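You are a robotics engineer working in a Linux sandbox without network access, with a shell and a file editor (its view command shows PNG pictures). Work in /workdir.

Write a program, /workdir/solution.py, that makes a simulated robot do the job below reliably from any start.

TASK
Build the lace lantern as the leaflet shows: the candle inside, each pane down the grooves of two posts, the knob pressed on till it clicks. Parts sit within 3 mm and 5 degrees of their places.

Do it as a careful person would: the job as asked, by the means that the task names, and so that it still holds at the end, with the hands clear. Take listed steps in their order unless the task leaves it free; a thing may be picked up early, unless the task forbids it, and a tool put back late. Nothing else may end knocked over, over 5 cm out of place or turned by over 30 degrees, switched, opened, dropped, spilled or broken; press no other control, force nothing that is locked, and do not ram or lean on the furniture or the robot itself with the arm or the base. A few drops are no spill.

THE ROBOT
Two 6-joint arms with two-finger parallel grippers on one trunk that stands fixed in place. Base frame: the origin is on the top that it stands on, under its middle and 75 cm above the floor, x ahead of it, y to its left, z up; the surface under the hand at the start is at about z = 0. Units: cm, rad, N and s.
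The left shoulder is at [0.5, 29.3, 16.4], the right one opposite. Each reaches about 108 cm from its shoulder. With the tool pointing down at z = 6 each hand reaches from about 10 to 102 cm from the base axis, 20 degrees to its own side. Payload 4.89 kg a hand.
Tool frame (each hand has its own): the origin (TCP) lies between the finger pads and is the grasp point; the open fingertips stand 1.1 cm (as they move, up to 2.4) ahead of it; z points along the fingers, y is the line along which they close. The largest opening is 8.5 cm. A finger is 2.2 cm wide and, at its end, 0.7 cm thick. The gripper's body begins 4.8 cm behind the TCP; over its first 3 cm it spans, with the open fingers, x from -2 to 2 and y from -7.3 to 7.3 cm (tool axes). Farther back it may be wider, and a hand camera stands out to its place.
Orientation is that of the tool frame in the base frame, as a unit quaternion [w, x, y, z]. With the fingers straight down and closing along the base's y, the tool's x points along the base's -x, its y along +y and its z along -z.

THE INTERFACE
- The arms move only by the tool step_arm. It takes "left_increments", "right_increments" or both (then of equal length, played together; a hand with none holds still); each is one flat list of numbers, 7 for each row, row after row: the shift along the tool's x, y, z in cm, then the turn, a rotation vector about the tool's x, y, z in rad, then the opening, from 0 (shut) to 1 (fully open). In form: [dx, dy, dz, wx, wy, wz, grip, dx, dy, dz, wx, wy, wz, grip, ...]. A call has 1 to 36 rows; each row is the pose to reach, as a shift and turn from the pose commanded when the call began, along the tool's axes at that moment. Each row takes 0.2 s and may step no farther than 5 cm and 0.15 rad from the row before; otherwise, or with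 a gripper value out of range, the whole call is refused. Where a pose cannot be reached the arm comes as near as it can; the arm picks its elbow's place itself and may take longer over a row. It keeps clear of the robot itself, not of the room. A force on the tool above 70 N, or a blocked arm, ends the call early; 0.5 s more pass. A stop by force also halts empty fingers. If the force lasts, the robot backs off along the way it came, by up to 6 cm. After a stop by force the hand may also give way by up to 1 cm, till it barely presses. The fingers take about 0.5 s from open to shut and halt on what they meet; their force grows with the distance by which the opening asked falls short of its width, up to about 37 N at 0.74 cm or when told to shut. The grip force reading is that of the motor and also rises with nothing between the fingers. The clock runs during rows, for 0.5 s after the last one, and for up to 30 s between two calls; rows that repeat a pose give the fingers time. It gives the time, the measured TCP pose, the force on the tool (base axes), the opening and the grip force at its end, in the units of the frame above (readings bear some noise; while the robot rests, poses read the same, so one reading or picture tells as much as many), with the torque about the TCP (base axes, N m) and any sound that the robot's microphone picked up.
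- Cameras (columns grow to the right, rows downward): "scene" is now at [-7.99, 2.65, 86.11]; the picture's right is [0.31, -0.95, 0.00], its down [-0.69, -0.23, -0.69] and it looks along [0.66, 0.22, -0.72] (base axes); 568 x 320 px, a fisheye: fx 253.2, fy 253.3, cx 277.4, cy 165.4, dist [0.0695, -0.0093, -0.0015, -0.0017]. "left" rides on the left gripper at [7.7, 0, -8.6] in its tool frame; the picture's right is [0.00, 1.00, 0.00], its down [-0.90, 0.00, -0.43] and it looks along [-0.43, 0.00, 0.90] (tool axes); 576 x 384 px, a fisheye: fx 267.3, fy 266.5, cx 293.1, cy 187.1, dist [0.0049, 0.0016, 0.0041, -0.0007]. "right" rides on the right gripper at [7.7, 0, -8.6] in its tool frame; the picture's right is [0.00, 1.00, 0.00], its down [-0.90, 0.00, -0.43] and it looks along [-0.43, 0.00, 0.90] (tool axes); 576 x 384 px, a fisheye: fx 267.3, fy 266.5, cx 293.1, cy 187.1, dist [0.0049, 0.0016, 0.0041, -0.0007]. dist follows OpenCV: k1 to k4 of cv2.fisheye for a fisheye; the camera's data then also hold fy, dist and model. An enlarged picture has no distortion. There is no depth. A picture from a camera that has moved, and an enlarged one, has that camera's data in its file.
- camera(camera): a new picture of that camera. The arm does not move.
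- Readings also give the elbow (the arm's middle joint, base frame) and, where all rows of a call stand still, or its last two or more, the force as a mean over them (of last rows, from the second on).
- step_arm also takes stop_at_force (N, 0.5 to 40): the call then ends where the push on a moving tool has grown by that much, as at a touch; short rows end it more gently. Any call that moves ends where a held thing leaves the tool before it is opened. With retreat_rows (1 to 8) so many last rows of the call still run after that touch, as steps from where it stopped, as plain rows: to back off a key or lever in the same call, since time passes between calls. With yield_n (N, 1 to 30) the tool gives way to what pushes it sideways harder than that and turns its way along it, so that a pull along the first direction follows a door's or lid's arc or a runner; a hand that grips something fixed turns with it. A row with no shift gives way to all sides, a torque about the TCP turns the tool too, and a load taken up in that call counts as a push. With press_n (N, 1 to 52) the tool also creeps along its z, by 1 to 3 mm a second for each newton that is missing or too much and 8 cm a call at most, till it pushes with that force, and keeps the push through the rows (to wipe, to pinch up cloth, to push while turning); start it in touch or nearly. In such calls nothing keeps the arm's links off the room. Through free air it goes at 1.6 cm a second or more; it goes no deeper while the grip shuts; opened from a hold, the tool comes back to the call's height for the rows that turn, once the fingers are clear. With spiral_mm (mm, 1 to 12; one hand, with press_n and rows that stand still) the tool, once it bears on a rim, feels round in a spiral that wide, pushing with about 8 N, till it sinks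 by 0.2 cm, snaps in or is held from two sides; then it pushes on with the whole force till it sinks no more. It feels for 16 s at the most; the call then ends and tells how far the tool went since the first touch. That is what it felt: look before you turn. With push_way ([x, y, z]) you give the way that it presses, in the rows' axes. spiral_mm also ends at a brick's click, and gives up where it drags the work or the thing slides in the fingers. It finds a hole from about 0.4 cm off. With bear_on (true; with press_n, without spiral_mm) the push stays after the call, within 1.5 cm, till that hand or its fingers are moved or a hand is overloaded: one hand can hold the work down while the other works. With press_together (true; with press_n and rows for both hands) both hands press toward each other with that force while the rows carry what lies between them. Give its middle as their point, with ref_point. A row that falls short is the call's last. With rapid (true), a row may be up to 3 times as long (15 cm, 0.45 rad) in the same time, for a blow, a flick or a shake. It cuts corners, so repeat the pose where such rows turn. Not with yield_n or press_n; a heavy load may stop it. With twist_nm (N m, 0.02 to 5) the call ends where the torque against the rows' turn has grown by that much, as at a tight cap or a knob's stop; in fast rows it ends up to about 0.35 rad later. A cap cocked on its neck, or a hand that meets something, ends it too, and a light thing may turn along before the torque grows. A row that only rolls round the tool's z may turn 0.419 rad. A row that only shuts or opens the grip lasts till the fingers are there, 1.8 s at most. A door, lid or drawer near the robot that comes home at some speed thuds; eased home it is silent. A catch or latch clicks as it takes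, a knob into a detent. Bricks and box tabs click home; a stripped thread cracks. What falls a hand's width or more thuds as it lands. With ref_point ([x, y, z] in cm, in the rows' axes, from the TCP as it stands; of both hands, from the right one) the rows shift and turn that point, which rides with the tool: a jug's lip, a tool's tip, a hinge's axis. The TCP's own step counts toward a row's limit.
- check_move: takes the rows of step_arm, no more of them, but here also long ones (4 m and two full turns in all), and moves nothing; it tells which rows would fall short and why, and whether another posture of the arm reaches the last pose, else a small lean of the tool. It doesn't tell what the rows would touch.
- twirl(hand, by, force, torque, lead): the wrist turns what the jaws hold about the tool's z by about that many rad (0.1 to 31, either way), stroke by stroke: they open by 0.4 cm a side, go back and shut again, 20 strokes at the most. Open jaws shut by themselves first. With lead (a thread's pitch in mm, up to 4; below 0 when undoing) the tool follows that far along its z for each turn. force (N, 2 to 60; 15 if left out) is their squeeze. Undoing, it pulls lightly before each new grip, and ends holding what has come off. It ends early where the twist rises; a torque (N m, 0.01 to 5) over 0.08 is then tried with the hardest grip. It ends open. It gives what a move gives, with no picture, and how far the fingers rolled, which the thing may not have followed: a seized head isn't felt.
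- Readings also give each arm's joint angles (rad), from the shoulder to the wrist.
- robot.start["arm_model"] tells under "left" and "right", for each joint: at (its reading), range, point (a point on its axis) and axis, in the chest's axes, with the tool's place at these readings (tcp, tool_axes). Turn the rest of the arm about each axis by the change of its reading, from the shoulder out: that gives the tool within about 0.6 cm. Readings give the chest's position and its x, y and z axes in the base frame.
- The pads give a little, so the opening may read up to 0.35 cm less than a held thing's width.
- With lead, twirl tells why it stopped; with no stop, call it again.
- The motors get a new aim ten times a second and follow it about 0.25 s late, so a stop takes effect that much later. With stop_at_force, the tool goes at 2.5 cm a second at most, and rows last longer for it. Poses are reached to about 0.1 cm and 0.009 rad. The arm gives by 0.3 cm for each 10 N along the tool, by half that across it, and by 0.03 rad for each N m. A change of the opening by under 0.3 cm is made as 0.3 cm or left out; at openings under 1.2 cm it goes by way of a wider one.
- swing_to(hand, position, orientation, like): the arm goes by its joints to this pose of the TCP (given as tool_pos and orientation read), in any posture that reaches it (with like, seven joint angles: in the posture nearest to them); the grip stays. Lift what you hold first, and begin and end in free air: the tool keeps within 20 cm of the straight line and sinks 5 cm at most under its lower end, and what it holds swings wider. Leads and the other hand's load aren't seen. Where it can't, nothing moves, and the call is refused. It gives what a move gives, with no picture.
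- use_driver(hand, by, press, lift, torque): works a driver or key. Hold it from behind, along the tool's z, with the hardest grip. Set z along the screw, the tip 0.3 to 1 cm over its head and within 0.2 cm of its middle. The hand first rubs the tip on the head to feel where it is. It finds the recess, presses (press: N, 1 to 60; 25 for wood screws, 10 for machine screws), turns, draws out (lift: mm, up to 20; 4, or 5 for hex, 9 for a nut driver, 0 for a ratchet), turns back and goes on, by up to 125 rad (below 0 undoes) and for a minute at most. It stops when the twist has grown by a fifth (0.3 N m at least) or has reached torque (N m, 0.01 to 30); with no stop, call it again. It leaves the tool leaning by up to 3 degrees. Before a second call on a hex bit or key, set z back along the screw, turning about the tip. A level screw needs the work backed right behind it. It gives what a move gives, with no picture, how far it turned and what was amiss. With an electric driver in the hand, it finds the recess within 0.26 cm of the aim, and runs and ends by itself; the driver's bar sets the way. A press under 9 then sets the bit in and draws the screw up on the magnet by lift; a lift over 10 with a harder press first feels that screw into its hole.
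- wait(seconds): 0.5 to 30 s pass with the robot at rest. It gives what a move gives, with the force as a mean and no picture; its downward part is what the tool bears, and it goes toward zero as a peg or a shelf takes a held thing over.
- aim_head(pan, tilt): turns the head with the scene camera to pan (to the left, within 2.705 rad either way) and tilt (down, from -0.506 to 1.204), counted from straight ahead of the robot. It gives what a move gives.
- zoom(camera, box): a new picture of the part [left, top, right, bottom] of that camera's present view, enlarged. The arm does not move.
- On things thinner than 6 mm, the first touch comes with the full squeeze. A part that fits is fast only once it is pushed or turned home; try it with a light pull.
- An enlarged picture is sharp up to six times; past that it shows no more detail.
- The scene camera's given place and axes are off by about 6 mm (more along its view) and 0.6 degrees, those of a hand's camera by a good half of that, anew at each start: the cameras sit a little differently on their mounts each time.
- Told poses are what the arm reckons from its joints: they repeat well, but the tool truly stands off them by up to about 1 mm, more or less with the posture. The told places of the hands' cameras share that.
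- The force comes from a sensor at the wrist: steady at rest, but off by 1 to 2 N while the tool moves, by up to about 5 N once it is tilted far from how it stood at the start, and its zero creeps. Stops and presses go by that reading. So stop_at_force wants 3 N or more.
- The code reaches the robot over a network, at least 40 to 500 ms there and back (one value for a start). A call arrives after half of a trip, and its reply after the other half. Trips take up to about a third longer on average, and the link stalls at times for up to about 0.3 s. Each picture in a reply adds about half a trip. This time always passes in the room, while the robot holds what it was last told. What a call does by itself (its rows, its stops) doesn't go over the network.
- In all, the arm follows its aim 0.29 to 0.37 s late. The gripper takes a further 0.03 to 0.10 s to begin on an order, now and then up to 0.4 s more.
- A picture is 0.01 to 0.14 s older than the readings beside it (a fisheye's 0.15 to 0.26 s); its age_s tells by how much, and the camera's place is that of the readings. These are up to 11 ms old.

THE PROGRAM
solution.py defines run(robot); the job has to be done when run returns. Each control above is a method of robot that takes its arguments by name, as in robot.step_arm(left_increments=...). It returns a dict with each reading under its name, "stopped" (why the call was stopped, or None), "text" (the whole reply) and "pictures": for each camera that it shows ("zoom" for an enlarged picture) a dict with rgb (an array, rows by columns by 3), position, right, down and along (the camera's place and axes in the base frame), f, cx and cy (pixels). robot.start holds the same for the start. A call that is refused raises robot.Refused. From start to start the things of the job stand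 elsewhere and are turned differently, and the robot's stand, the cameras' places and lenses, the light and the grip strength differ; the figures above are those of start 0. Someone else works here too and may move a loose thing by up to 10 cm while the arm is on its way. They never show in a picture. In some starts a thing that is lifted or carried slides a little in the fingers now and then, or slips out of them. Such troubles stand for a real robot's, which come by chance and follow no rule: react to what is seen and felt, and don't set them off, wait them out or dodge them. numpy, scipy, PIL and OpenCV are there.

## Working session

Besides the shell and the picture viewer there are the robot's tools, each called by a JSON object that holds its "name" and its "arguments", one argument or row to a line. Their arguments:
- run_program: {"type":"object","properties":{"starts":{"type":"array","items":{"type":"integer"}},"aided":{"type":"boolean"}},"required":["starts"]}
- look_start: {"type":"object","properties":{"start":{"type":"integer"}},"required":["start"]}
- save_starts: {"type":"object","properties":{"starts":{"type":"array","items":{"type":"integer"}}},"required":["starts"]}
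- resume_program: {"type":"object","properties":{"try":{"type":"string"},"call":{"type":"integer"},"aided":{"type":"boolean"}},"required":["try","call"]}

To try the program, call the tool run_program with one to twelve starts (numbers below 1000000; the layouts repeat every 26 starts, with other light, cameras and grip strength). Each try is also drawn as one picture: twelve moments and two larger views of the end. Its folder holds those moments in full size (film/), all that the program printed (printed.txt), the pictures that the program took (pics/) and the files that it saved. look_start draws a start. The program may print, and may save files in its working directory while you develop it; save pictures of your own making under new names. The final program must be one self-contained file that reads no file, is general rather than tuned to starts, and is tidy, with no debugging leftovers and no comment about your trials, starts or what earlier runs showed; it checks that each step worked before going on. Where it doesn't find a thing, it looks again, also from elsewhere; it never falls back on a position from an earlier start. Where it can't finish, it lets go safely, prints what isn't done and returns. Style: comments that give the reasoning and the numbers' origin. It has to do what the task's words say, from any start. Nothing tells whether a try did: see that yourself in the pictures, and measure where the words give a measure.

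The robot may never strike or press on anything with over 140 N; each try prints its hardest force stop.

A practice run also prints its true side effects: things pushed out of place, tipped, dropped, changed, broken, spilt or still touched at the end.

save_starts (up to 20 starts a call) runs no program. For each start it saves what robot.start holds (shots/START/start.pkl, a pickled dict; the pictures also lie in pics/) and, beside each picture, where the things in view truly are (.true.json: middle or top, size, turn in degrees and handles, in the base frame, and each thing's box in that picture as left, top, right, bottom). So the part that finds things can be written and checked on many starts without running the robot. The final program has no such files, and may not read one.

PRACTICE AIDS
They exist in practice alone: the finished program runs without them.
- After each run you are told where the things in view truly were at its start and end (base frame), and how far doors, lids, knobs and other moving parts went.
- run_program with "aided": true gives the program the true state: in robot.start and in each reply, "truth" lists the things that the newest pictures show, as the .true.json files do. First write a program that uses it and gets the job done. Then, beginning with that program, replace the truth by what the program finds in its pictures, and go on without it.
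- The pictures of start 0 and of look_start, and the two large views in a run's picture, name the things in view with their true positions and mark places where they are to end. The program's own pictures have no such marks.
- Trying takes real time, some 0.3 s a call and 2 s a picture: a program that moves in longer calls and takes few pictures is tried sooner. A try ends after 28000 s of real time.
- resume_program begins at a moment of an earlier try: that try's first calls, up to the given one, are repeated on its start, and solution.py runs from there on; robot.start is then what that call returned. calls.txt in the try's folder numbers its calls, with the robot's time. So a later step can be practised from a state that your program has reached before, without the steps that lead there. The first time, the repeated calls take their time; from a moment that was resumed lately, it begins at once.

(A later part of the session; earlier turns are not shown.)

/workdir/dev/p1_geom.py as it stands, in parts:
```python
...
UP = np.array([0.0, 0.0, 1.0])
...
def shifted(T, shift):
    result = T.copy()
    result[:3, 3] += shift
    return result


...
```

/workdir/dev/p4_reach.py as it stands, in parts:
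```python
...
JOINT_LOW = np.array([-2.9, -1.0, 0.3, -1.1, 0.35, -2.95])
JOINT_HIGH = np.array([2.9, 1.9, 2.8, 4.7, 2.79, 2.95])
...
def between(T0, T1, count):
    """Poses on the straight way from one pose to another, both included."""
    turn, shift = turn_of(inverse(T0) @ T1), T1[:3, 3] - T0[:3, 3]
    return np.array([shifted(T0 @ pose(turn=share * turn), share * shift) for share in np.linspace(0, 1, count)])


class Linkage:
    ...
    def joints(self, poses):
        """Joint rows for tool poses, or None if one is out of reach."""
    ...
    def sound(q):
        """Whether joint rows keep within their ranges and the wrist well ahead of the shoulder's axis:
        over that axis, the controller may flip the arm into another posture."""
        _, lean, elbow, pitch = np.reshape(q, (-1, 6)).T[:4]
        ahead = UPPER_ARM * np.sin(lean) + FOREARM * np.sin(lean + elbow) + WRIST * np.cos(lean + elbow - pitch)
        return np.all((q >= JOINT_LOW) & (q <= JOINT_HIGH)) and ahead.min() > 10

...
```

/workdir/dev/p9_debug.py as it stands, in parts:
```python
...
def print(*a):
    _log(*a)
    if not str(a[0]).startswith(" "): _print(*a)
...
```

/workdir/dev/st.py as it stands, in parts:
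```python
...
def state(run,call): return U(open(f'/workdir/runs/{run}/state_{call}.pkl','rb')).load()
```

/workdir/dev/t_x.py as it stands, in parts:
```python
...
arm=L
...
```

```bash
cd /workdir/dev; cat p8_plan.py
```

```text
# --------------------------------------------------------------------------
# Planning: which arm takes which part, how, and to which seat
# --------------------------------------------------------------------------

class Grasp:
    """The tool's pose T in a part's frame. The pinch lies `reach` ahead of the TCP, and the fingertips
    `bite` beyond it. Drawn back by `back`, the fingertips are 1.5 cm clear of the part."""

    def __init__(self, kind, width, pinch, lean, bite, cost):
        self.reach, self.lean, self.cost = fingertip(width) - bite, lean, cost
        self.T = pinch @ fingers_down((0, 0, 0), 0, lean) @ pose((0, 0, -self.reach))
        x, _, z = carry(inverse(self.T), kind.points).T
        self.back = fingertip(width) - z[np.abs(x) < 3].min() + 1.5
        self.fits = z[np.abs(x) < 2.2].min() > -3.5         # the palm keeps clear of the part


def bite_within(depth, lean):
    """How far leaning fingertips may go past the pinch without getting more than `depth` below it.
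    A leaning pad dips one corner, which is 1.1 cm out and rounded by 0.4 cm."""
    return min(depth, 0.4 + (depth - 0.4 - 0.7 * abs(np.sin(lean))) / np.cos(lean))


STEEPEST = 1.05     # leaning farther than 60 degrees, the wrist comes down to the table


class Step:
    """One picture of the leaflet: how its parts are taken and where they go.

    pinches: points between the pads, in the part's frame; floor: how far down the part the fingertips go;
    width: the part's width there; gap: the open fingers' room on each side; rise: the lift that frees it
    from its store; hover: the height over its seat at which it is lined up; entered: the height under which
    it can only be in its guide; seats: its poses in the base's frame, with all turns that count as the same."""

    def __init__(self, kind, pinches, floor, width, gap, rise, hover, entered, seats):
        self.kind, self.pinches, self.width, self.rise, self.seats = kind, pinches, width, rise, seats
        self.hover, self.entered, self.depth = hover, entered, pinches[0][2, 3] - floor
        self.opening = min(width + 2 * gap, FULL_OPENING)
        # The more the pads lean, the less they bite and the less surely they hold.
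        self.upright = [Grasp(kind, width, pinch, lean, bite_within(self.depth, lean), 16 * abs(lean))
                        for pinch in pinches for lean in (0, -0.25, 0.25, -0.5, 0.5, -0.8, 0.8)]

    def grasps(self, T):
        """The grasps for a part at T. If it has fallen over, the fingers close level and stay 1.5 mm over
        what it lies on; turning the hand about their closing line then brings it upright."""
        if tilt_of(T) < 0.6:
            return self.upright
        grasps, bottom = [], carry(T, self.kind.shape.points)[:, 2].min()
        for pinch, lean in itertools.product(self.pinches, np.arange(-2.6, 2.7, 0.2)):
            tool = T @ pinch @ fingers_down((0, 0, 0), 0, lean)
            slant = np.pi - tilt_of(tool)
            bite = min(bite_within(tool[2, 3] - bottom - 0.15, slant), self.depth)
            if abs(tool[2, 1]) < 0.2 and slant < STEEPEST and bite > 0.4:
                grasps.append(Grasp(self.kind, self.width, pinch, lean, bite, 16 * max(abs(lean), slant)))
        return [grasp for grasp in grasps if grasp.fits]


def turns(count, T=np.eye(4)):
    return [level(0, 0, 0, 2 * np.pi * index / count) @ T for index in range(count)]


def raised(z):
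    return pose((0, 0, z))


STEPS = [
    Step(CUP, turns(12, raised(1.4)), floor=0.66, width=4.8, gap=1.2, rise=3, hover=1.5, entered=0.36,
         seats=turns(12, raised(1.65))),
    Step(CANDLE, turns(12, raised(3.1)), floor=1.4, width=3.8, gap=1.2, rise=3, hover=2.3, entered=0.6,
         seats=turns(12, raised(2.4))),
    Step(POST, turns(4, raised(11.6)), floor=9.7, width=1.8, gap=0.9, rise=4, hover=2.5, entered=0.8,
         seats=turns(4, pose((-PITCH, -PITCH, 0.7)))),
    Step(PANE, turns(2, raised(10.0)), floor=8.1, width=0.3, gap=0.85, rise=5, hover=13.7, entered=4.0,
         seats=[T @ flip for T in turns(4, pose((0, -PITCH, BASE_TOP))) for flip in turns(2)]),
    Step(FRAME, [T @ flip for T in turns(4, pose((0, PITCH, 0.8))) for flip in turns(2)], floor=0.13, width=2.6,
         gap=1.1, rise=3, hover=2.2, entered=0.5, seats=turns(4, raised(POST_TOP))),
    Step(ROOF, turns(8, raised(5.3)), floor=4.25, width=2.6, gap=1.2, rise=3, hover=2.0, entered=0.45,
         seats=turns(4, raised(14.5))),
    Step(KNOB, turns(12, raised(2.0)), floor=0.5, width=2.75, gap=1.2, rise=3, hover=2.0, entered=0.55,
         seats=turns(12, raised(20.5))),
]
STEP_OF = {step.kind: step for step in STEPS}
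FAR = 7.0       # the first look at a part is from this much farther back, to take in its surroundings
ABOVE = 3.0     # and the first look at its seat from this much above the hover, in case it has slid down


class Seat:
    """Where a part is to be put: at `place` in the frame of `holder`, or with none, on the bare table."""

    def __init__(self, holder, place, hover):
        self.holder, self.place, self.hover = holder, place, hover

    def pose(self):
        return self.holder.T @ self.place if self.holder else self.place

    def suited(self, kind, grasp):
        """On the table, a part that the hand can't turn fully upright is set on its edge, to settle from there."""
        if self.holder or -0.9 < grasp.lean < STEEPEST:
            return self
        excess = grasp.lean - np.clip(grasp.lean, -0.65, STEEPEST)       # below 0, the camera hangs under the hand
        T = self.place @ pose(turn=-excess * grasp.T[:3, 1])
        return Seat(None, shifted(T, -carry(T, kind.shape.points)[:, 2].min() * UP), self.hover)


class Plan:
    """`path` holds the joint rows that the arm will pass, for the other arm to keep off."""

    def __init__(self, arm, piece, grasp, seat, path):
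        self.arm, self.piece, self.grasp, self.seat, self.path = arm, piece, grasp, seat, path
        self.step = STEP_OF[piece.kind]

    def likeness(self, arm, piece, grasp, seat):
        """What it costs to try again with this much in common, if this plan has failed."""
        return (arm is self.arm) * (3 + 2 * (piece is self.piece) + 3 * np.allclose(grasp.T, self.grasp.T) +
                                    3 * np.allclose(seat.place, self.seat.place))


class Planner:
    def __init__(self, room):
        self.room = room
        self.builders, self.last_arm = room.arms, None
        self.failed = []            # the plans that have failed since the last success

    def loose(self, step):
        return [piece for piece in self.room.all(step.kind) if not piece.built_in()]

    def free_seats(self, step, holder):
        if holder.kind is BASE:
            places, hover = step.seats, step.hover
        else:
            places, hover = [place @ T for place in holder.kind.holds[1] for T in turns(4 if step.kind is POST else 2)], step.rise - 1.5
        taken = [piece.place[:3, 3] for piece in self.room.group(holder)[1:] if piece.kind is step.kind]
        return [Seat(holder, place, hover) for place in places
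                if not any(np.allclose(place[:3, 3], spot) for spot in taken)]

    def pickups(self, arm, piece, blocks):
        """The grasps by which an arm can take a piece, or already holds it, with their costs and joint rows."""
        step = STEP_OF[piece.kind]
        if arm.load:
            arm.grasp.T = inverse(arm.hold)
            return [(arm.grasp, 0, arm.q[None])] if arm.load is piece else []
        clearance, found = Clearance(arm.linkage, blocks, [step.width, step.opening], 0.08), []
        for grasp in step.grasps(piece.T):
            T = piece.T @ grasp.T
            cost, rows = clearance.rating([T @ raised(-grasp.back - FAR), T @ raised(-grasp.back), T,
                                           shifted(T, step.rise * UP)])
            if rows is not None:
                found.append((grasp, cost + grasp.cost, rows))
        return found

    def plan(self, arms, pieces, seats, extra=()):
        """The easiest way for one of the arms to take one of the pieces to one of the seats, or None.

        While it picks up, it also keeps off the boxes `extra`."""
        options = []
        for arm, piece in itertools.product(arms, pieces):
            step, rated = STEP_OF[piece.kind], {}
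            blocks = self.room.obstacles(arm, [piece], partner=False)
            clearance = Clearance(arm.linkage, blocks, [step.width, step.opening], 0.08)
            for (grasp, cost, pick), seat in itertools.product(self.pickups(arm, piece, blocks + list(extra)), seats):
                seat = seat.suited(piece.kind, grasp)
                T = seat.pose() @ grasp.T
                key = tuple(np.rint(100 * T).ravel())
                if key not in rated:
                    rated[key] = clearance.rating([shifted(T, z * UP) for z in (seat.hover + ABOVE, seat.hover / 2, 0)])
                put_cost, put = rated[key]
                if put is not None:
                    # Turning the wrist and changing arms take time.
                    effort = abs(put[0, 5] - pick[0, 5]) + np.abs(pick[0] - arm.q) @ (1, 1, 1, 0, 0, 1)
                    total = cost + put_cost + 0.3 * effort + 3 * (arm is not self.last_arm)
                    total += sum(plan.likeness(arm, piece, grasp, seat) for plan in self.failed)
                    options.append((total, arm, piece, grasp, seat, blocks, pick, put))
        options.sort(key=lambda option: option[0])
        for _, arm, piece, grasp, seat, blocks, pick, put in options[:40]:
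            load, width = carry(inverse(grasp.T), piece.kind.points), STEP_OF[piece.kind].width
            legs = Clearance(arm.linkage, blocks, [width], TRAVEL_MARGIN, load).route(pick[-1], put[0], 40)
            if legs:
                return Plan(arm, piece, grasp, seat, np.vstack([pick, *legs, put]))
        return None

    def to_lantern(self, step, arms, extra=()):
        seats = self.free_seats(step, self.room.all(BASE)[0])
        return self.plan([arm for arm in arms if arm in self.builders], self.loose(step), seats, extra)

    def rehearse(self):
        """Plans the whole build. Returns the plans, and the pieces for which there is none."""
        before = [(piece, piece.T, piece.holder, piece.place) for piece in self.room.pieces]
        plans, awkward, last_arm, base = [], [], self.last_arm, self.room.all(BASE)[0]
        for step in STEPS:
            for _ in self.loose(step):
                plan = self.to_lantern(step, self.builders)
                if plan:
                    plans.append(plan)
                    plan.piece.seat(base, plan.seat.place)
                    self.last_arm = plan.arm
                else:
                    awkward.append(self.loose(step)[0])
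                    awkward[-1].seat(base, self.free_seats(step, base)[0].place)
        for piece, *state in before:
            piece.T, piece.holder, piece.place = state
        self.last_arm = last_arm
        return plans, awkward

    def finished_lantern(self):
        T = self.room.all(BASE)[0].T
        return [block((-6.5, -6.5, 0), (6.5, 6.5, 16.5), T), block((-3, -3, 0), (3, 3, 24), T)]

    def bare_spots(self, piece):
        """Places on the table with room for a piece: the roomiest first, and those on its way to the lantern."""
        room, radius = self.room, np.linalg.norm(piece.kind.points[:, :2], axis=1).max()
        bare = cv2.blur((room.wood > 0).astype(np.float32), (int(2 * (radius + 1) / CELL),) * 2) > 0.93
        spots = TABLE[::5, ::5][(bare & room.area())[::5, ::5]]
        fixtures = [b for other in room.others([piece]) for b in other.blocks()] + MAST[:2]
        gaps = Boxes(fixtures + [arm.linkage.foot for arm in room.arms]).distances(spots + 2 * UP).min(1) - radius
        halfway = (piece.T + room.all(BASE)[0].T)[:3, 3] / 2
        costs = 3 * np.maximum(6 - gaps, 0) + 0.2 * np.linalg.norm(spots - halfway, axis=1)
        return [spots[index] for index in np.argsort(costs) if gaps[index] > 1.5]

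    def relay(self, piece, arms, onward=True):
        """A plan that puts a piece down where, if `onward`, a building arm can take it up again."""
        room, step = self.room, STEP_OF[piece.kind]
        stores = [other for other in room.pieces if other.kind.holds[0] is piece.kind]
        if stores:
            return None if piece.holder in stores else self.plan(arms, [piece], self.free_seats(step, stores[0]))
        if not any(self.pickups(arm, piece, room.obstacles(arm, [piece], partner=False)) for arm in arms):
            return None
        home, held = piece.T, [(arm, arm.load) for arm in room.arms]
        for spot in self.bare_spots(piece)[:60]:
            seats = [Seat(None, level(*spot, yaw_of(home)) @ T, 1.5) for T in turns(12)]
            for arm in room.arms:
                arm.load = None
            piece.T = seats[0].place
            rest = self.to_lantern(step, self.builders, self.finished_lantern()) if onward else None
            piece.T = home
            for arm, load in held:
                arm.load = load
            if not onward or rest and rest.grasp.cost < 5:
                plan = self.plan(arms, [piece], seats)
                if plan:
                    return plan
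        return None
```

```bash
cd /workdir/dev; cat p8_job.py p9_debug.py
```

```text
# --------------------------------------------------------------------------
# The job
# --------------------------------------------------------------------------

# Where a part lands on the rim of its seat, the next tries are this far aside: a socket takes it from 0.15 cm off.
NUDGES = [(0, 0), (0, 0), (0.13, 0.13), (-0.13, -0.13), (0.13, -0.13), (-0.13, 0.13),
          (0.3, 0), (-0.3, 0), (0, 0.3), (0, -0.3)]


class Job:
    def __init__(self, robot):
        self.room = Room(robot)
        self.planner = Planner(self.room)

    # ---- looking closely

    def inspect(self, arm, group, reach):
        """Measures a thing at rest, or one stored part, with a hand's camera. If it has gone, finds it anew."""
        room, piece = self.room, group[0]
        view = arm.camera.enlarge(points_of(group), reach + 0.5)
        tumbled = not piece.holder and not piece.stands()
        if piece.holder:
            fit = locate_stored(piece, view, room.others(group))
        elif tumbled:
            fit = locate_tumbled(piece, [view], room.others(group), 0.12)
        else:
            fit = locate_standing(group, view, reach, room.others(group))
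            room.lay_flat(group)
        # On bare wood, or on other things, outlines fit by 0.3 at the most.
        if fit < 0.4:
            if tumbled:
                piece.astray = True
            else:
                room.refind(room.group(piece), arm.camera)
            raise Trouble(f"the {piece.kind.name} isn't where it was")
        return view

    def face(self, post, view):
        """Turns a post's pose by the quarters that bring its grooves where the picture shows them."""
        first, fits = post.T, []
        for T in turns(4):
            post.T = first @ T
            fit = locate([post], view, post.T, (0.1, 0.1, 0, 0, 0, 0), self.room.others([post]), (0, 0, 0, 0, 0, 0.03))
            fits.append((fit, post.T, post.place @ T if post.holder else None))
        _, post.T, post.place = best_of(fits)

    def sight(self, plan, reach):
        """Measures the part in the hand and its holder in one picture, so that the camera's errors cancel."""
        room, arm, piece, holder = self.room, plan.arm, plan.piece, plan.seat.holder
        group = room.group(holder) if holder else []
        view = arm.camera.enlarge(points_of(group + [piece]), 1.5)
        if locate_held(piece, view, arm.T @ raised(arm.grasp.reach), group) < 0.3:
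            piece.T = arm.T @ arm.hold
            raise Trouble(f"the {piece.kind.name} doesn't show in the hand")
        arm.hold = inverse(arm.T) @ piece.T
        # Sunk in the fingers, it only leaves the hand higher up; turned or moved aside, it needs a new plan.
        aside = (inverse(arm.hold) - arm.grasp.T)[:2, 3]
        if np.linalg.norm(aside) > 1 or np.linalg.norm(turn_of(arm.hold @ arm.grasp.T)) > 0.15:
            raise Trouble(f"the {piece.kind.name} has turned in the fingers")
        shown = exposure(group, view, screens_of(room.others(group))) if holder else 0
        if shown > 0.6:
            before = holder.T
            fit = follow_up(group, view, holder.T, [(reach, reach, 0, 0, 0, reach / 20)], room.others(group),
                            (0.1, 0.1, 0, 0, 0, 0.005))
            # The lantern fits by 0.46 or more where it is, and by up to 0.38 along two of its edges alone.
            if fit < 0.42:
                move_together(group, before @ inverse(holder.T))
                # Just over the seat, the part and its shadow cover too much for a poor fit to mean anything.
                if shown > 0.9 and reach > 0.5:
                    room.refind(group, arm.camera)
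                    raise Trouble(f"the {holder.kind.name} isn't where it was")

    def outlook(self, plan):
        """A tool pose over the seat, or some way aside where the load would hide the holder from the camera."""
        room, arm = self.room, plan.arm
        T = self.over(plan, plan.seat.hover + ABOVE)
        for aside in (0, 3, -5, 6, -9) if plan.seat.holder else ():
            candidate = shifted(T, aside * unit(T[:3, 0] * (1, 1, 0)))
            lens = arm.camera.lens(candidate)
            lens.screens = Piece(plan.piece.kind, candidate @ arm.hold).solids()
            if exposure(room.group(plan.seat.holder), lens, []) > 0.9 and (
                    not aside or room.clearance(arm).rating([candidate])[1] is not None):
                return candidate
        return T

    def confirm(self, arm, piece):
        """Whether a part that has been let go shows within 3 mm and 5 degrees of where it was put."""
        room, group = self.room, self.room.group(piece)
        view = arm.camera.enlarge(points_of(group), 1.0)
        if piece.holder:
            locate(group, view, group[0].T, (0.3, 0.3, 0, 0, 0, 0.02), room.others(group))
        meant, play = piece.T, (0.15, 0.15, 0.15, 0.03, 0.03, 0.05 if piece.kind.period else 0)
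        fit = locate([piece], view, pose(piece.middle()), np.zeros(6), room.others([piece]), play)
        there, piece.T = piece.lies_at(meant), meant
        print(f"   confirm {piece.kind.name} fit {fit:.2f} {there}")
        return fit > 0.35 and there

    # ---- handling

    @staticmethod
    def over(plan, height, aside=(0, 0)):
        """The tool pose that holds the part so high over its seat."""
        return shifted(plan.seat.pose(), (*aside, height)) @ inverse(plan.arm.hold)

    def fetch(self, plan, replan):
        """Takes up a part. `replan` chooses the grasp again once the part has been seen from near by."""
        room, arm, step = self.room, plan.arm, plan.step
        room.make_way(arm.partner, plan.path)
        arm.opening = step.opening
        room.travel(arm, plan.piece.T @ plan.grasp.T @ raised(-plan.grasp.back - FAR))
        group = room.group(plan.piece)
        view = self.inspect(arm, group, 3.0 if group[0].kind is RACK else 2.0)
        for post in (piece for piece in group if piece.kind is POST):
            self.face(post, view)
        plan = replan()
        if plan is None:
            raise Trouble(f"the {step.kind.name} needs another plan")
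        piece, grasp = plan.piece, plan.grasp
        room.make_way(arm.partner, plan.path)
        room.travel(arm, piece.T @ grasp.T @ raised(-grasp.back))
        self.inspect(arm, [piece], 0.6)

        T = piece.T @ grasp.T
        arm.go(T @ raised(1 - grasp.back))
        if arm.feel(T, 8, 0.5):
            arm.go(T @ raised(-grasp.back))
            raise Trouble(f"the fingers met something on their way to the {step.kind.name}")
        arm.grip(0.0)
        # The pads give by up to 0.35 cm.
        if not step.width - min(0.45, 0.7 * step.width) < arm.width < step.width + 0.3:
            arm.grip(step.opening)
            arm.go(T @ raised(-grasp.back))
            raise Trouble(f"the fingers missed the {step.kind.name}")
        arm.load, arm.grasp, arm.hold, arm.held_width = piece, copy.copy(grasp), inverse(grasp.T), arm.width
        way = piece.T[:3, 2] if piece.holder else UP
        piece.holder = None
        arm.go(shifted(arm.aim, step.rise * way), 0.8)
        return plan

    def lower(self, plan, aside, allowance):
        """Feels a part down into its seat. Returns whether it has gone home, to within `allowance`."""
        arm, piece, hover = plan.arm, plan.piece, plan.seat.hover

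        def proud():
            return piece.T[2, 3] - plan.seat.pose()[2, 3]

        arm.go(self.over(plan, hover - 0.3, aside), 0.5)
        # A long way down the grooves may go faster between its entry and its end.
        stages = [(hover - 2.5, 6, 0.2), (2.0, 8, 0.45)] if hover > 5 else []
        for height, force, pace in stages + [(-0.8, 6, 0.2)]:
            if arm.feel(self.over(plan, height, aside), force, pace):
                break
        else:
            arm.go(self.over(plan, hover, aside), 0.5)
            raise Trouble(f"nothing bears the {piece.kind.name} where it should stand")
        print(f"   touched {piece.kind.name} proud {proud():.2f} aside {aside} force {arm.force}")
        if proud() > min(plan.step.entered, hover - 1.2):
            return False
        if piece.kind is KNOB and plan.seat.holder:
            # Push fits want up to 30 N, and at that the arm gives by 0.9 cm.
            arm.heard = ""
            arm.feel(self.over(plan, -1.3, aside), 32, 0.08)
            return "snap" in arm.heard or "click" in arm.heard
        if proud() > 0.2:
            arm.feel(self.over(plan, -0.5, aside), 8, 0.15)
            print(f"   pushed proud {proud():.2f} force {arm.force}")
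        return proud() < allowance

    def release(self, arm):
        step, arm.load = STEP_OF[arm.load.kind], None
        arm.grip(step.opening)
        arm.go(arm.aim @ raised(-arm.grasp.back - 1), 1.2)

    def deliver(self, plan):
        """Brings the part in the hand to its seat and lets it go there."""
        room, arm, piece, seat = self.room, plan.arm, plan.piece, plan.seat
        room.make_way(arm.partner, plan.path)
        room.travel(arm, self.outlook(plan))
        self.sight(plan, 1.0)
        if arm.feel(self.over(plan, seat.hover), 10, 0.5):
            arm.go(shifted(arm.aim, 2 * UP))
            raise Trouble(f"the {piece.kind.name} met something above its seat")
        arm.go(self.over(plan, seat.hover))
        for attempt, aside in enumerate(NUDGES):
            self.sight(plan, 0.3)
            # A part that stops a little high may have sunk in the fingers on its way, which the next look shows.
            # If it does so again, its height is measured wrongly, and the look after letting go has to tell.
            if self.lower(plan, aside, 0.45 if attempt else 0.25):
                break
            arm.go(self.over(plan, seat.hover, aside), 0.5)
        else:
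            raise Trouble(f"the {piece.kind.name} doesn't go home")
        self.release(arm)
        piece.T, piece.holder, piece.place = seat.pose(), seat.holder, seat.place
        if not self.confirm(arm, piece):
            piece.astray = True
            raise Trouble(f"the {piece.kind.name} doesn't show in its place")

    def carry_out(self, plan, replan):
        self.planner.last_arm = plan.arm
        try:
            plan = plan if plan.arm.load else self.fetch(plan, replan)
            self.deliver(plan)
        except Trouble:
            self.planner.failed.append(plan)
            raise
        self.planner.failed = []

    # ---- the whole

    def free_to_act(self):
        """The arm that still holds a part, or else both."""
        return [arm for arm in self.room.arms if arm.load] or self.room.arms

    def relay(self, piece):
        """Moves a part to where a building arm can take it."""
        plan = self.planner.relay(piece, self.free_to_act())
        if plan is None:
            # A fallen part may have been measured wrongly, so it is looked at afresh.
            piece.astray = not (piece.holder or piece.stands() or any(arm.load for arm in self.room.arms))
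            raise Trouble(f"no arm can bring the {piece.kind.name} to the lantern")
        self.carry_out(plan, lambda: self.planner.relay(piece, [plan.arm]))

    def next_step(self):
        return next((step for step in STEPS if self.planner.loose(step)), None)

    def build_on(self):
        """Does the leaflet's next step for one part."""
        step, arms = self.next_step(), self.free_to_act()
        if step is None:
            return
        plan = self.planner.to_lantern(step, arms)
        if plan is None:
            self.relay(arms[0].load or self.room.chance.choice(self.planner.loose(step)))
        else:
            self.carry_out(plan, lambda: self.planner.to_lantern(step, [plan.arm]))

    def recover(self, piece):
        """Finds a part that has left the fingers or doesn't show where it was put. It may lie in a seat all the same."""
        room, step = self.room, STEP_OF[piece.kind]
        arm = min(room.arms, key=lambda arm: np.linalg.norm(arm.T[:3, 3] - piece.middle()))
        if not arm.load:
            self.raise_hand(arm)
            arm.grip(step.opening)
        piece.holder = None
        room.seek(piece, arm.camera)
        if piece.stands():
            room.lay_flat([piece])
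        for holder in (other for other in room.pieces if other.kind is BASE or other.kind.holds[0] is piece.kind):
            for seat in self.planner.free_seats(step, holder):
                # Only a knob that has clicked is fast, so that one is always put on again.
                if piece.lies_at(seat.pose()) and piece.kind is not KNOB:
                    return piece.seat(holder, seat.place)

    def persist(self, action):
        """Repeats an action till it goes through, first finding whatever a failed try has lost."""
        for _ in range(8):
            try:
                self.room.search()
                for piece in [piece for piece in self.room.pieces if piece.astray]:
                    self.recover(piece)
                return action()
            except Trouble as trouble:
                reason = str(trouble)
                print(f"Trying again: {reason}.")
        raise Stuck(reason)

    def prepare(self):
        """An arm whose shoulder would sweep through the lantern doesn't build. It hands over what the
        other can't reach, and stands aside while it still can."""
        room, planner = self.room, self.planner
        middle = room.all(BASE)[0].T[:2, 3]
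        planner.builders = [arm for arm in room.arms
                            if np.linalg.norm(middle - arm.linkage.root[:2]) > SHOULDER_SWEEP + 10.5]
        plans, awkward = planner.rehearse()
        for piece in awkward:
            with contextlib.suppress(Stuck):        # seen from near by, it may yet prove to be within reach
                self.persist(lambda: self.planner.relay(piece, self.free_to_act()) and self.relay(piece))
        path = np.vstack([plan.path for plan in (planner.rehearse()[0] if awkward else plans)])
        for arm in room.arms:
            if arm not in planner.builders:
                self.persist(lambda: room.make_way(arm, path, planner.finished_lantern()))

    def build(self):
        # Thirteen parts, and some to spare for relays.
        for _ in range(25):
            if self.next_step() is None:
                return
            self.persist(self.build_on)
        raise Stuck("the parts don't stay in their places")

    def let_go(self, arm):
        """Puts down what a hand still holds: in its store or on bare table, or else right below."""
        with contextlib.suppress(Trouble):
            plan = self.planner.relay(arm.load, [arm], onward=False)
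            if plan:
                self.deliver(plan)
        if arm.load:
            with contextlib.suppress(Trouble):
                arm.feel(shifted(arm.aim, -(arm.load.points()[:, 2].min() + 0.5) * UP), 4, 0.3)
                self.release(arm)

    def raise_hand(self, arm):
        """Takes a hand well clear of what is under it."""
        for away in (12 * UP, 7 * UP, -7 * arm.T[:3, 2]):
            T = shifted(arm.aim, away)
            rows = arm.linkage.joints(between(arm.aim, T, 8))
            if rows is not None and self.room.clearance(arm).passes(rows):
                with contextlib.suppress(Trouble):
                    return arm.follow([rows])

    def undone(self):
        return [step.kind.name for step in STEPS
                if sum(piece.built_in() and not piece.astray for piece in self.room.all(step.kind)) <
                (4 if step.kind in (POST, PANE) else 1)]

    def run(self):
        try:
            self.room.survey()
            self.prepare()
            self.build()
        except (Stuck, Trouble) as reason:
            for arm in self.room.arms:
                if arm.load:
                    self.let_go(arm)
            print(f"Stopped: {reason}.")
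        if self.planner.last_arm:
            self.raise_hand(self.planner.last_arm)
        undone = self.undone()
        print(f"Not built in: {', '.join(undone)}." if undone else "The lantern is built, and the knob has clicked.")


def run(robot):
    Job(robot).run()


# ---- DEBUG
import time as _time, traceback as _tb, pickle as _pk
np.set_printoptions(precision=2, suppress=True, linewidth=170)
_S = {"n": 0, "clock": 0, "t0": _time.time(), "calls": 0, "pics": 0}
def _fmt(T): return f"[{T[0,3]:.2f} {T[1,3]:.2f} {T[2,3]:.2f} yaw {np.degrees(yaw_of(T)):.1f} tilt {np.degrees(min(tilt_of(T),np.pi-tilt_of(T))):.1f}]"
_print = print
def _log(*a):
    with open("log.txt", "a") as f: _print(f"{_S['clock']:6.1f} c{_S['calls']}", *a, file=f)
def print(*a):
    _log(*a)
    if not str(a[0]).startswith(" "): _print(*a)
_S["depth"] = 0
def _spy_fit(name):
    inner = globals()[name]
    def outer(pieces, view, *a, **k):
        group = pieces if isinstance(pieces, list) else [pieces]
        before, mid = group[0].T, group[0].middle(); _S["depth"] += 1
        try: fit = inner(pieces, view, *a, **k)
        finally: _S["depth"] -= 1
        if _S["depth"]: return fit
        if name == "locate" and a[1][0] == 0.1: _S.setdefault("faces", []).append(round(float(fit), 2))
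        if name == "locate" and a[1][0] == 0.1:
            if len(_S["faces"]) == 4: _log("  faces", _S.pop("faces"))
            return fit
        others = a[{"locate": 2, "follow_up": 2, "locate_standing": 1, "locate_stored": 0, "locate_held": 1}[name]]
        _S["n"] += 1; frame = a[0] if name in ("locate", "follow_up", "locate_held") else before
        d = (group[0].middle() - mid) @ frame[:3, :3]; t = turn_of(group[0].T @ inverse(before)) @ frame[:3, :3]
        col = coloured(group, view, [p for p in others if p not in group]) if group[0].kind.colour and view.table is not None else 0
        _log(f"  {name[-6:]}#{_S['n']} p{_S['pics']} {group[0].kind.name}x{len(group)} fit {fit:.2f} col {col:.2f} d {d} {(1000*t).round()} -> {_fmt(group[0].T)}")
        im = view.rgb[:, :, ::-1].copy()
        for m, p in zip(matches_of(group, view, 3, screens_of(others)), group):
            for u, w in zip(m.pixels, m.misfit(p.T, 1.5)[1]):
                cv2.circle(im, (int(u[0] * 8), int(u[1] * 8)), 10, (0, 255, 0) if w > 0.3 else (0, 0, 255), -1, cv2.LINE_AA, 3)
        cv2.imwrite(f"L{_S['n']:03d}.jpg", im)
        return fit
    globals()[name] = outer
for _n in ("locate", "follow_up", "locate_standing", "locate_stored", "locate_held"): _spy_fit(_n)
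def _wrap(cls, name, show):
    inner = getattr(cls, name)
    def outer(self, *a, **k):
        _log(name, show(self, *a, **k))
        return inner(self, *a, **k)
    setattr(cls, name, outer)
_wrap(Job, "fetch", lambda s, p, r: f"{p.step.kind.name} {p.arm.name} {_fmt(p.piece.T @ p.grasp.T)}")
_wrap(Job, "deliver", lambda s, p: f"{p.step.kind.name} {p.arm.name} to {p.seat.holder and p.seat.holder.kind.name} width {p.arm.width} {_fmt(p.seat.pose() @ p.grasp.T)}")
_wrap(Room, "scan", lambda s, c: f"{c.name} missing {[g[0].kind.name for g in s.missing]}")
_cal = Camera.calibrate
def _c(self):
    _cal(self); _log("mount", self.name, self.mount[:3, 3], 1000 * turn_of(self.mount), f"trust {self.trust:.2f}")
Camera.calibrate = _c
class _Spy:
    def __init__(self, robot): self._r = robot; self.start = robot.start; self.Refused = robot.Refused
    def __getattr__(self, name):
        f = getattr(self._r, name)
        def g(**k):
            r = f(**k); _S["calls"] += 1; _S["clock"] = r.get("clock", _S["clock"]); _S["pics"] += len(r.get("pictures") or {})
            if r.get("stopped") and "as much as was asked" not in r["stopped"]: _log("  STOP", r["stopped"])
            if name == "check_move" and "fall short" in r["text"]: _log("  CHECK", r["text"][:300])
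            extra = {a: b for a, b in r.items() if a == "heard" or "out of reach" in a}
            if extra: _log("  EXTRA", extra)
            return r
        return g
class _P(_pk.Pickler):
    def persistent_id(self, o):
        if isinstance(o, _Spy): return ("robot",)
        if isinstance(o, Kind): return ("kind", o.name)
        if isinstance(o, Step): return ("step", o.kind.name)
        if isinstance(o, type) and globals().get(o.__name__) is o and o.__module__ == Job.__module__: return ("cls", o.__name__)
        if isinstance(o, np.ndarray) and o.ndim == 3 and o.shape[2] == 3 and o.size > 1e5: return ("img",)
class _U(_pk.Unpickler):
    def persistent_load(self, p):
        if p[0] == "kind": return next(k for k in globals().values() if isinstance(k, Kind) and k.name == p[1])
        if p[0] == "step": return next(k for k in STEPS if k.kind.name == p[1])
        return self.robot if p[0] == "robot" else None if p[0] == "img" else globals()[p[1]]
_build_on = Job.build_on
def _pl(self):
    with open(f"state_{_S['calls']}.pkl", "wb") as f: _P(f).dump(self)
    _log(f"STATE {self.next_step() and self.next_step().kind.name}")
    return _build_on(self)
Job.build_on = _pl
_run = run
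def run(robot):
    try:
        if robot.start["clock"] > 0:
            name, call = open("/workdir/dev/resume.txt").read().split()
            u = _U(open(f"/workdir/runs/{name}/state_{call}.pkl", "rb")); u.robot = _Spy(robot); _S["calls"] = int(call)
            job = u.load()
            Room.survey = Job.prepare = lambda self: None
            Job.__init__ = lambda self, robot: self.__dict__.update(job.__dict__)
        _run(_Spy(robot))
    except Exception: print(_tb.format_exc())
    print("END real", round(_time.time() - _S["t0"]), "cpu", round(_time.process_time()), "pics", _S["pics"])
# ---- forced drops (practice only)
import os as _os
if _os.path.exists("/workdir/dev/drop.txt"):
    _kinds = open("/workdir/dev/drop.txt").read().split()
    _deliver = Job.deliver; _done = set()
    def _dropping(self, plan):
        name, arm, room = plan.piece.kind.name, plan.arm, self.room
        if name in _kinds and name not in _done and plan.seat.holder:
            _done.add(name); rng = np.random.default_rng(int(abs(arm.T[0, 3] * 1000))); u = rng.random()
            room.make_way(arm.partner, plan.path)
            if u < 0.5:
                legs = room.route(arm, arm.linkage.joints(self.outlook(plan))[0], True)
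                rows = np.vstack(legs); k = int(len(rows) * rng.uniform(0.1, 0.9)) + 1; arm.follow([rows[:k + 1]]); T = arm.linkage.chain(rows[min(k + 2, len(rows) - 1)])[0][0]
            else:
                room.travel(arm, self.outlook(plan)); T = self.over(plan, plan.seat.hover + rng.uniform(0, 2), rng.normal(0, 0.5, 2)); arm.go(T)
            _log(f"DROP {name} u {u:.2f} at {_fmt(plan.piece.T)}")
            arm.load = None; arm.opening = plan.step.opening; arm.play(arm.line(T, 2) + [T] * 3); arm.grip(0.0); plan.piece.astray = True
            raise Trouble(f"the {name} was dropped")
        return _deliver(self, plan)
    Job.deliver = _dropping
_seek = Room.seek
class _PV(_P):
    def persistent_id(self, o):
        if isinstance(o, np.ndarray) and o.dtype == np.uint8: return None
        return _P.persistent_id(self, o)
def _sk(self, piece, camera):
    global locate_tumbled, unexplained
    inner, last, un, every, lost = locate_tumbled, [], unexplained, [], piece.T
    def spy(p, views, *a): last[:] = views; return inner(p, views, *a)
    def spy2(view, *a): every.append(copy.copy(view)); return un(view, *a)
    locate_tumbled, unexplained = spy, spy2
    try: _seek(self, piece, camera); _log(f"SOUGHT {piece.kind.name} {_fmt(piece.T)} true tilt {np.degrees(tilt_of(piece.T)):.0f} middle {piece.middle()} looks {len(every)}")
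    finally:
        locate_tumbled, unexplained = inner, un
        with open(f"seek_{_S['calls']}.pkl", "wb") as f: _PV(f).dump((self, piece, lost, every))
        for view in last:
            _S["n"] += 1; im = view.rgb[:, :, ::-1].copy(); (m,) = matches_of([piece], view, 3, screens_of(self.others([piece])))
            for u, w in zip(m.pixels, m.misfit(piece.T, 1.5)[1]): cv2.circle(im, (int(u[0] * 8), int(u[1] * 8)), 10, (0, 255, 0) if w > 0.3 else (0, 0, 255), -1, cv2.LINE_AA, 3)
            cv2.imwrite(f"L{_S['n']:03d}.jpg", im); _log(f"  sought#{_S['n']}")
Room.seek = _sk
```

```bash
cd /workdir/dev; cat t_way.py st.py lib.py t_sk.py; grep -v "^ *[0-9.]* c[0-9]*   " ../runs/027_start57/log.txt | tail -32 | cut -c1-170; ls ../runs/027_start57/*.pkl
```

```text
exec(open('/workdir/dev/st.py').read())
import sys
def names(R,arm,partner):
    n=['table','wall','wall','mast0','mast1','mast2','head','mast3','pfoot']+['ghost']*len(R.ghost)
    n+=[p.kind.name for p in R.pieces if p is not arm.load for b in p.blocks()]
    return n+(['partner']*9 if partner else [])+['self']
LN=np.repeat(['shoulder','upper','elbow','fore','w1','w2','hand'],LINK_SPHERES).tolist()+['cam']*2+['finger']*200
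def blame(C,q,nm):
    s=C.spare(q); r,i,j=np.unravel_index(s.argmin(),s.shape); return f'{s.min():.1f} {LN[i]}-{nm[j]} at {r}/{len(s)}'
for run,call in [a.split(':') for a in sys.argv[1:]]:
    J=state(run,call); R=J.room; P=J.planner; plan=P.failed[-1]; arm=plan.arm
    T=plan.piece.T@plan.grasp.T@raised(-plan.grasp.back-FAR); goal=arm.linkage.joints(T)[0]
    print(run,call,plan.piece.kind.name,arm.name,'from',arm.q,arm.T[:3,3],'to',goal,T[:3,3],'partner',arm.partner.q,'base',R.all(BASE)[0].T[:2,3])
    for partner in (True,False):
        C=Clearance(arm.linkage,R.obstacles(arm,partner=partner),[arm.width,arm.opening],TRAVEL_MARGIN); nm=names(R,arm,partner)
        t=time.time(); legs=C.route(arm.q,goal); print('  partner',partner,legs is not None,f'{time.time()-t:.1f}s','start',blame(C,arm.q[None],nm),'goal',blame(C,goal[None],nm),'swing',blame(C,np.linspace(arm.q,goal,40),nm))
        if legs: print('     ',[ (l[-1][[0,1,2,5]].round(1).tolist(), arm.linkage.chain(l[-1])[0][0,:3,3].round().tolist()) for l in legs])
from lib import *
import pickle
class U(pickle.Unpickler):
    def persistent_load(self,p):
        if p[0]=='kind': return next(k for k in globals().values() if isinstance(k,Kind) and k.name==p[1])
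        if p[0]=='step': return next(k for k in STEPS if k.kind.name==p[1])
        return None if p[0] in('robot','img') else globals()[p[1]]
def state(run,call): return U(open(f'/workdir/runs/{run}/state_{call}.pkl','rb')).load()
import os
for _p in ('p1_geom','p2_view','p3_parts','p4_reach','p5_find','p6_arm','p7_room','p8_plan','p8_job'):
    if os.path.exists(f'/workdir/dev/{_p}.py'): exec(compile(open(f'/workdir/dev/{_p}.py').read(),_p,'exec'))
from truth import things,start
from util import *
import time
np.set_printoptions(precision=3,suppress=True,linewidth=170)
NAMES={'lantern base':BASE,'candle cup':CUP,'flameless candle':CANDLE,'corner post':POST,'lace pane':PANE,'top frame':FRAME,'lantern roof':ROOF,'roof knob':KNOB,'leaflet':LEAFLET,'pane rack':RACK,'post board':BOARD}
def true_pieces(T):
    P=[Piece(NAMES[t['name']],level(*t['centre'][:2],t['foot_top_z'][0],np.radians(t['yaw']))) for t in T if t['name'] in NAMES]
    for h,k in ((RACK,PANE),(BOARD,POST)):
        parts=[p for p in P if p.kind is k]
        if not any(p.kind is h for p in P): P.append(Piece(h,level(*np.mean([p.T[:2,3] for p in parts],0),0,yaw_of(parts[0].T))))
        H=[q for q in P if q.kind is h][0]
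        for p in parts: p.holder=H; p.place=inverse(H.T)@p.T
    return P
exec(open('/workdir/dev/rp.py').read())
import sys
def load(f):
    room,piece,lost,views=U(open('/workdir/runs/'+f,'rb')).load()
    for v in views: v.smooth=cv2.GaussianBlur(v.rgb.astype(np.float32),(0,0),0.8)
    return room,piece,lost,views
if __name__=='__main__':
  ims=[]
  for f in sys.argv[1:]:
    room,piece,lost,views=load(f); kind=piece.kind; others=room.others([piece])
    close=[v for v in views if v.fisheye is None][-2:]
    looks=[(v,unexplained(v,kind,others,room.area)) for v in close]
    G=[Piece(kind,T) for T in tumbled_hunches(kind,looks,relief(others),piece.middle()[:2],room.area,np.random.default_rng(0))]
    t=time.time(); fit,T=likeliest(G,close,others,np.random.default_rng(0)); g=Piece(kind,T); print(f,len(G),f'{fit:.2f}',fmt(T),g.middle(),f'{time.time()-t:.1f}s')
    ims+=[draw(v,[g],others) for v in close]
  grid(ims,'m1',4,400)
 190.3 c152 Trying again: no arm can bring the candle to the lantern.
 219.3 c177 SOUGHT candle [20.83 -14.15 2.04 yaw -107.2 tilt 90.0] true tilt 90 middle [ 19.89 -17.2    2.04] looks 12
 219.3 c177 STATE candle
 219.3 c177 fetch candle left [19.85 -17.34 2.66 yaw -107.2 tilt 21.2]
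 248.7 c193 deliver candle left to base width 3.76 [34.28 -14.46 5.70 yaw -109.0 tilt 68.8]
 266.8 c204 STATE post
 266.8 c204 fetch post left [23.80 -0.33 12.81 yaw -166.2 tilt 0.1]
 266.8 c204 Trying again: the left arm has no clear way.
 266.8 c204 STATE post
 266.8 c204 fetch post right [22.38 5.49 12.81 yaw -76.3 tilt 0.1]
 266.8 c204 Trying again: the left arm can't make way.
 266.8 c204 STATE post
 266.8 c204 fetch post right [28.20 6.92 12.80 yaw -166.4 tilt 0.1]
 266.8 c204 Trying again: the left arm can't make way.
 266.8 c204 STATE post
 266.8 c204 fetch post left [28.20 6.92 12.80 yaw -76.4 tilt 0.1]
 266.8 c204 Trying again: the left arm has no clear way.
 266.8 c204 STATE post
 266.8 c204 fetch post left [22.38 5.49 12.81 yaw 103.7 tilt 0.1]
 266.8 c204 Trying again: the left arm has no clear way.
 266.8 c204 STATE post
 266.8 c204 fetch post right [23.80 -0.33 12.81 yaw 13.8 tilt 0.1]
 266.8 c204 Trying again: the left arm can't make way.
 266.8 c204 STATE post
 266.8 c204 fetch post right [29.62 1.10 12.81 yaw 103.6 tilt 0.1]
 266.8 c204 Trying again: the left arm can't make way.
 266.8 c204 STATE post
 266.8 c204 fetch post left [29.62 1.10 12.81 yaw 13.6 tilt 0.1]
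 266.8 c204 Trying again: the left arm has no clear way.
 266.8 c204 Stopped: the left arm has no clear way.
 266.8 c204 Not built in: post, pane, frame, roof, knob.
 266.8 c204 END real 304 cpu 67 pics 96
../runs/027_start57/seek_134.pkl
../runs/027_start57/seek_143.pkl
../runs/027_start57/seek_152.pkl
../runs/027_start57/seek_177.pkl
../runs/027_start57/seek_88.pkl
../runs/027_start57/seek_97.pkl
../runs/027_start57/state_134.pkl
../runs/027_start57/state_143.pkl
../runs/027_start57/state_152.pkl
../runs/027_start57/state_177.pkl
../runs/027_start57/state_204.pkl
../runs/027_start57/state_54.pkl
../runs/027_start57/state_88.pkl
../runs/027_start57/state_97.pkl
```

```bash
cd /workdir/dev; python3 t_way.py 027_start57:204; cat > /tmp/a.py <<'E'
exec(open('/workdir/dev/st.py').read())
J=state('027_start57','204'); R=J.room; arm=R.arms[0]
print(arm.q, arm.linkage.sound(arm.q), arm.linkage.joints(arm.T), JOINT_LOW, JOINT_HIGH)
for h in (14,20,26,31):
    T=arm.T; print(h, arm.linkage.joints(between(T,shifted(T,(h-T[2,3])*UP),8)) is not None)
E
cp /tmp/a.py t_x.py; python3 t_x.py
```

```text
027_start57 204 post right from [ 1.998 -0.101  1.299  1.197  1.567 -0.723] [-23.76  -9.12  48.77] to [ 0.794 -0.023  1.81   1.787  1.572  2.127] [29.622  1.118 26.256] partner [0.367 0.571 2.248 2.923 0.347 1.686] base [ 34.088 -14.778]
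  partner True True 0.1s start 1.2 w1-head at 0/1 goal 1.6 finger-partner at 0/1 swing -10.7 cam-mast3 at 14/40
      [([2.0, -0.1, 1.3, -0.7], [-24.0, -9.0, 49.0]), ([1.8, -0.6, 2.2, -0.8], [-11.0, -29.0, 24.0]), ([1.1, -0.5, 1.8, -0.1], [8.0, -11.0, 42.0]), ([0.8, -0.0, 1.8, 2.1], [30.0, 1.0, 26.0]), ([0.8, -0.0, 1.8, 2.1], [30.0, 1.0, 26.0])]
  partner False True 0.1s start 1.2 w1-head at 0/1 goal 7.4 finger-post at 0/1 swing -10.7 cam-mast3 at 14/40
      [([2.0, -0.1, 1.3, -0.7], [-24.0, -9.0, 49.0]), ([1.8, -0.6, 2.2, -0.8], [-11.0, -29.0, 24.0]), ([1.1, -0.5, 1.8, -0.1], [8.0, -11.0, 42.0]), ([0.8, -0.0, 1.8, 2.1], [30.0, 1.0, 26.0]), ([0.8, -0.0, 1.8, 2.1], [30.0, 1.0, 26.0])]
[0.367 0.571 2.248 2.923 0.347 1.686] False None [-2.9  -1.    0.3  -1.1   0.35 -2.95] [2.9  1.9  2.8  4.7  2.79 2.95]
14 False
20 False
26 False
31 False
```

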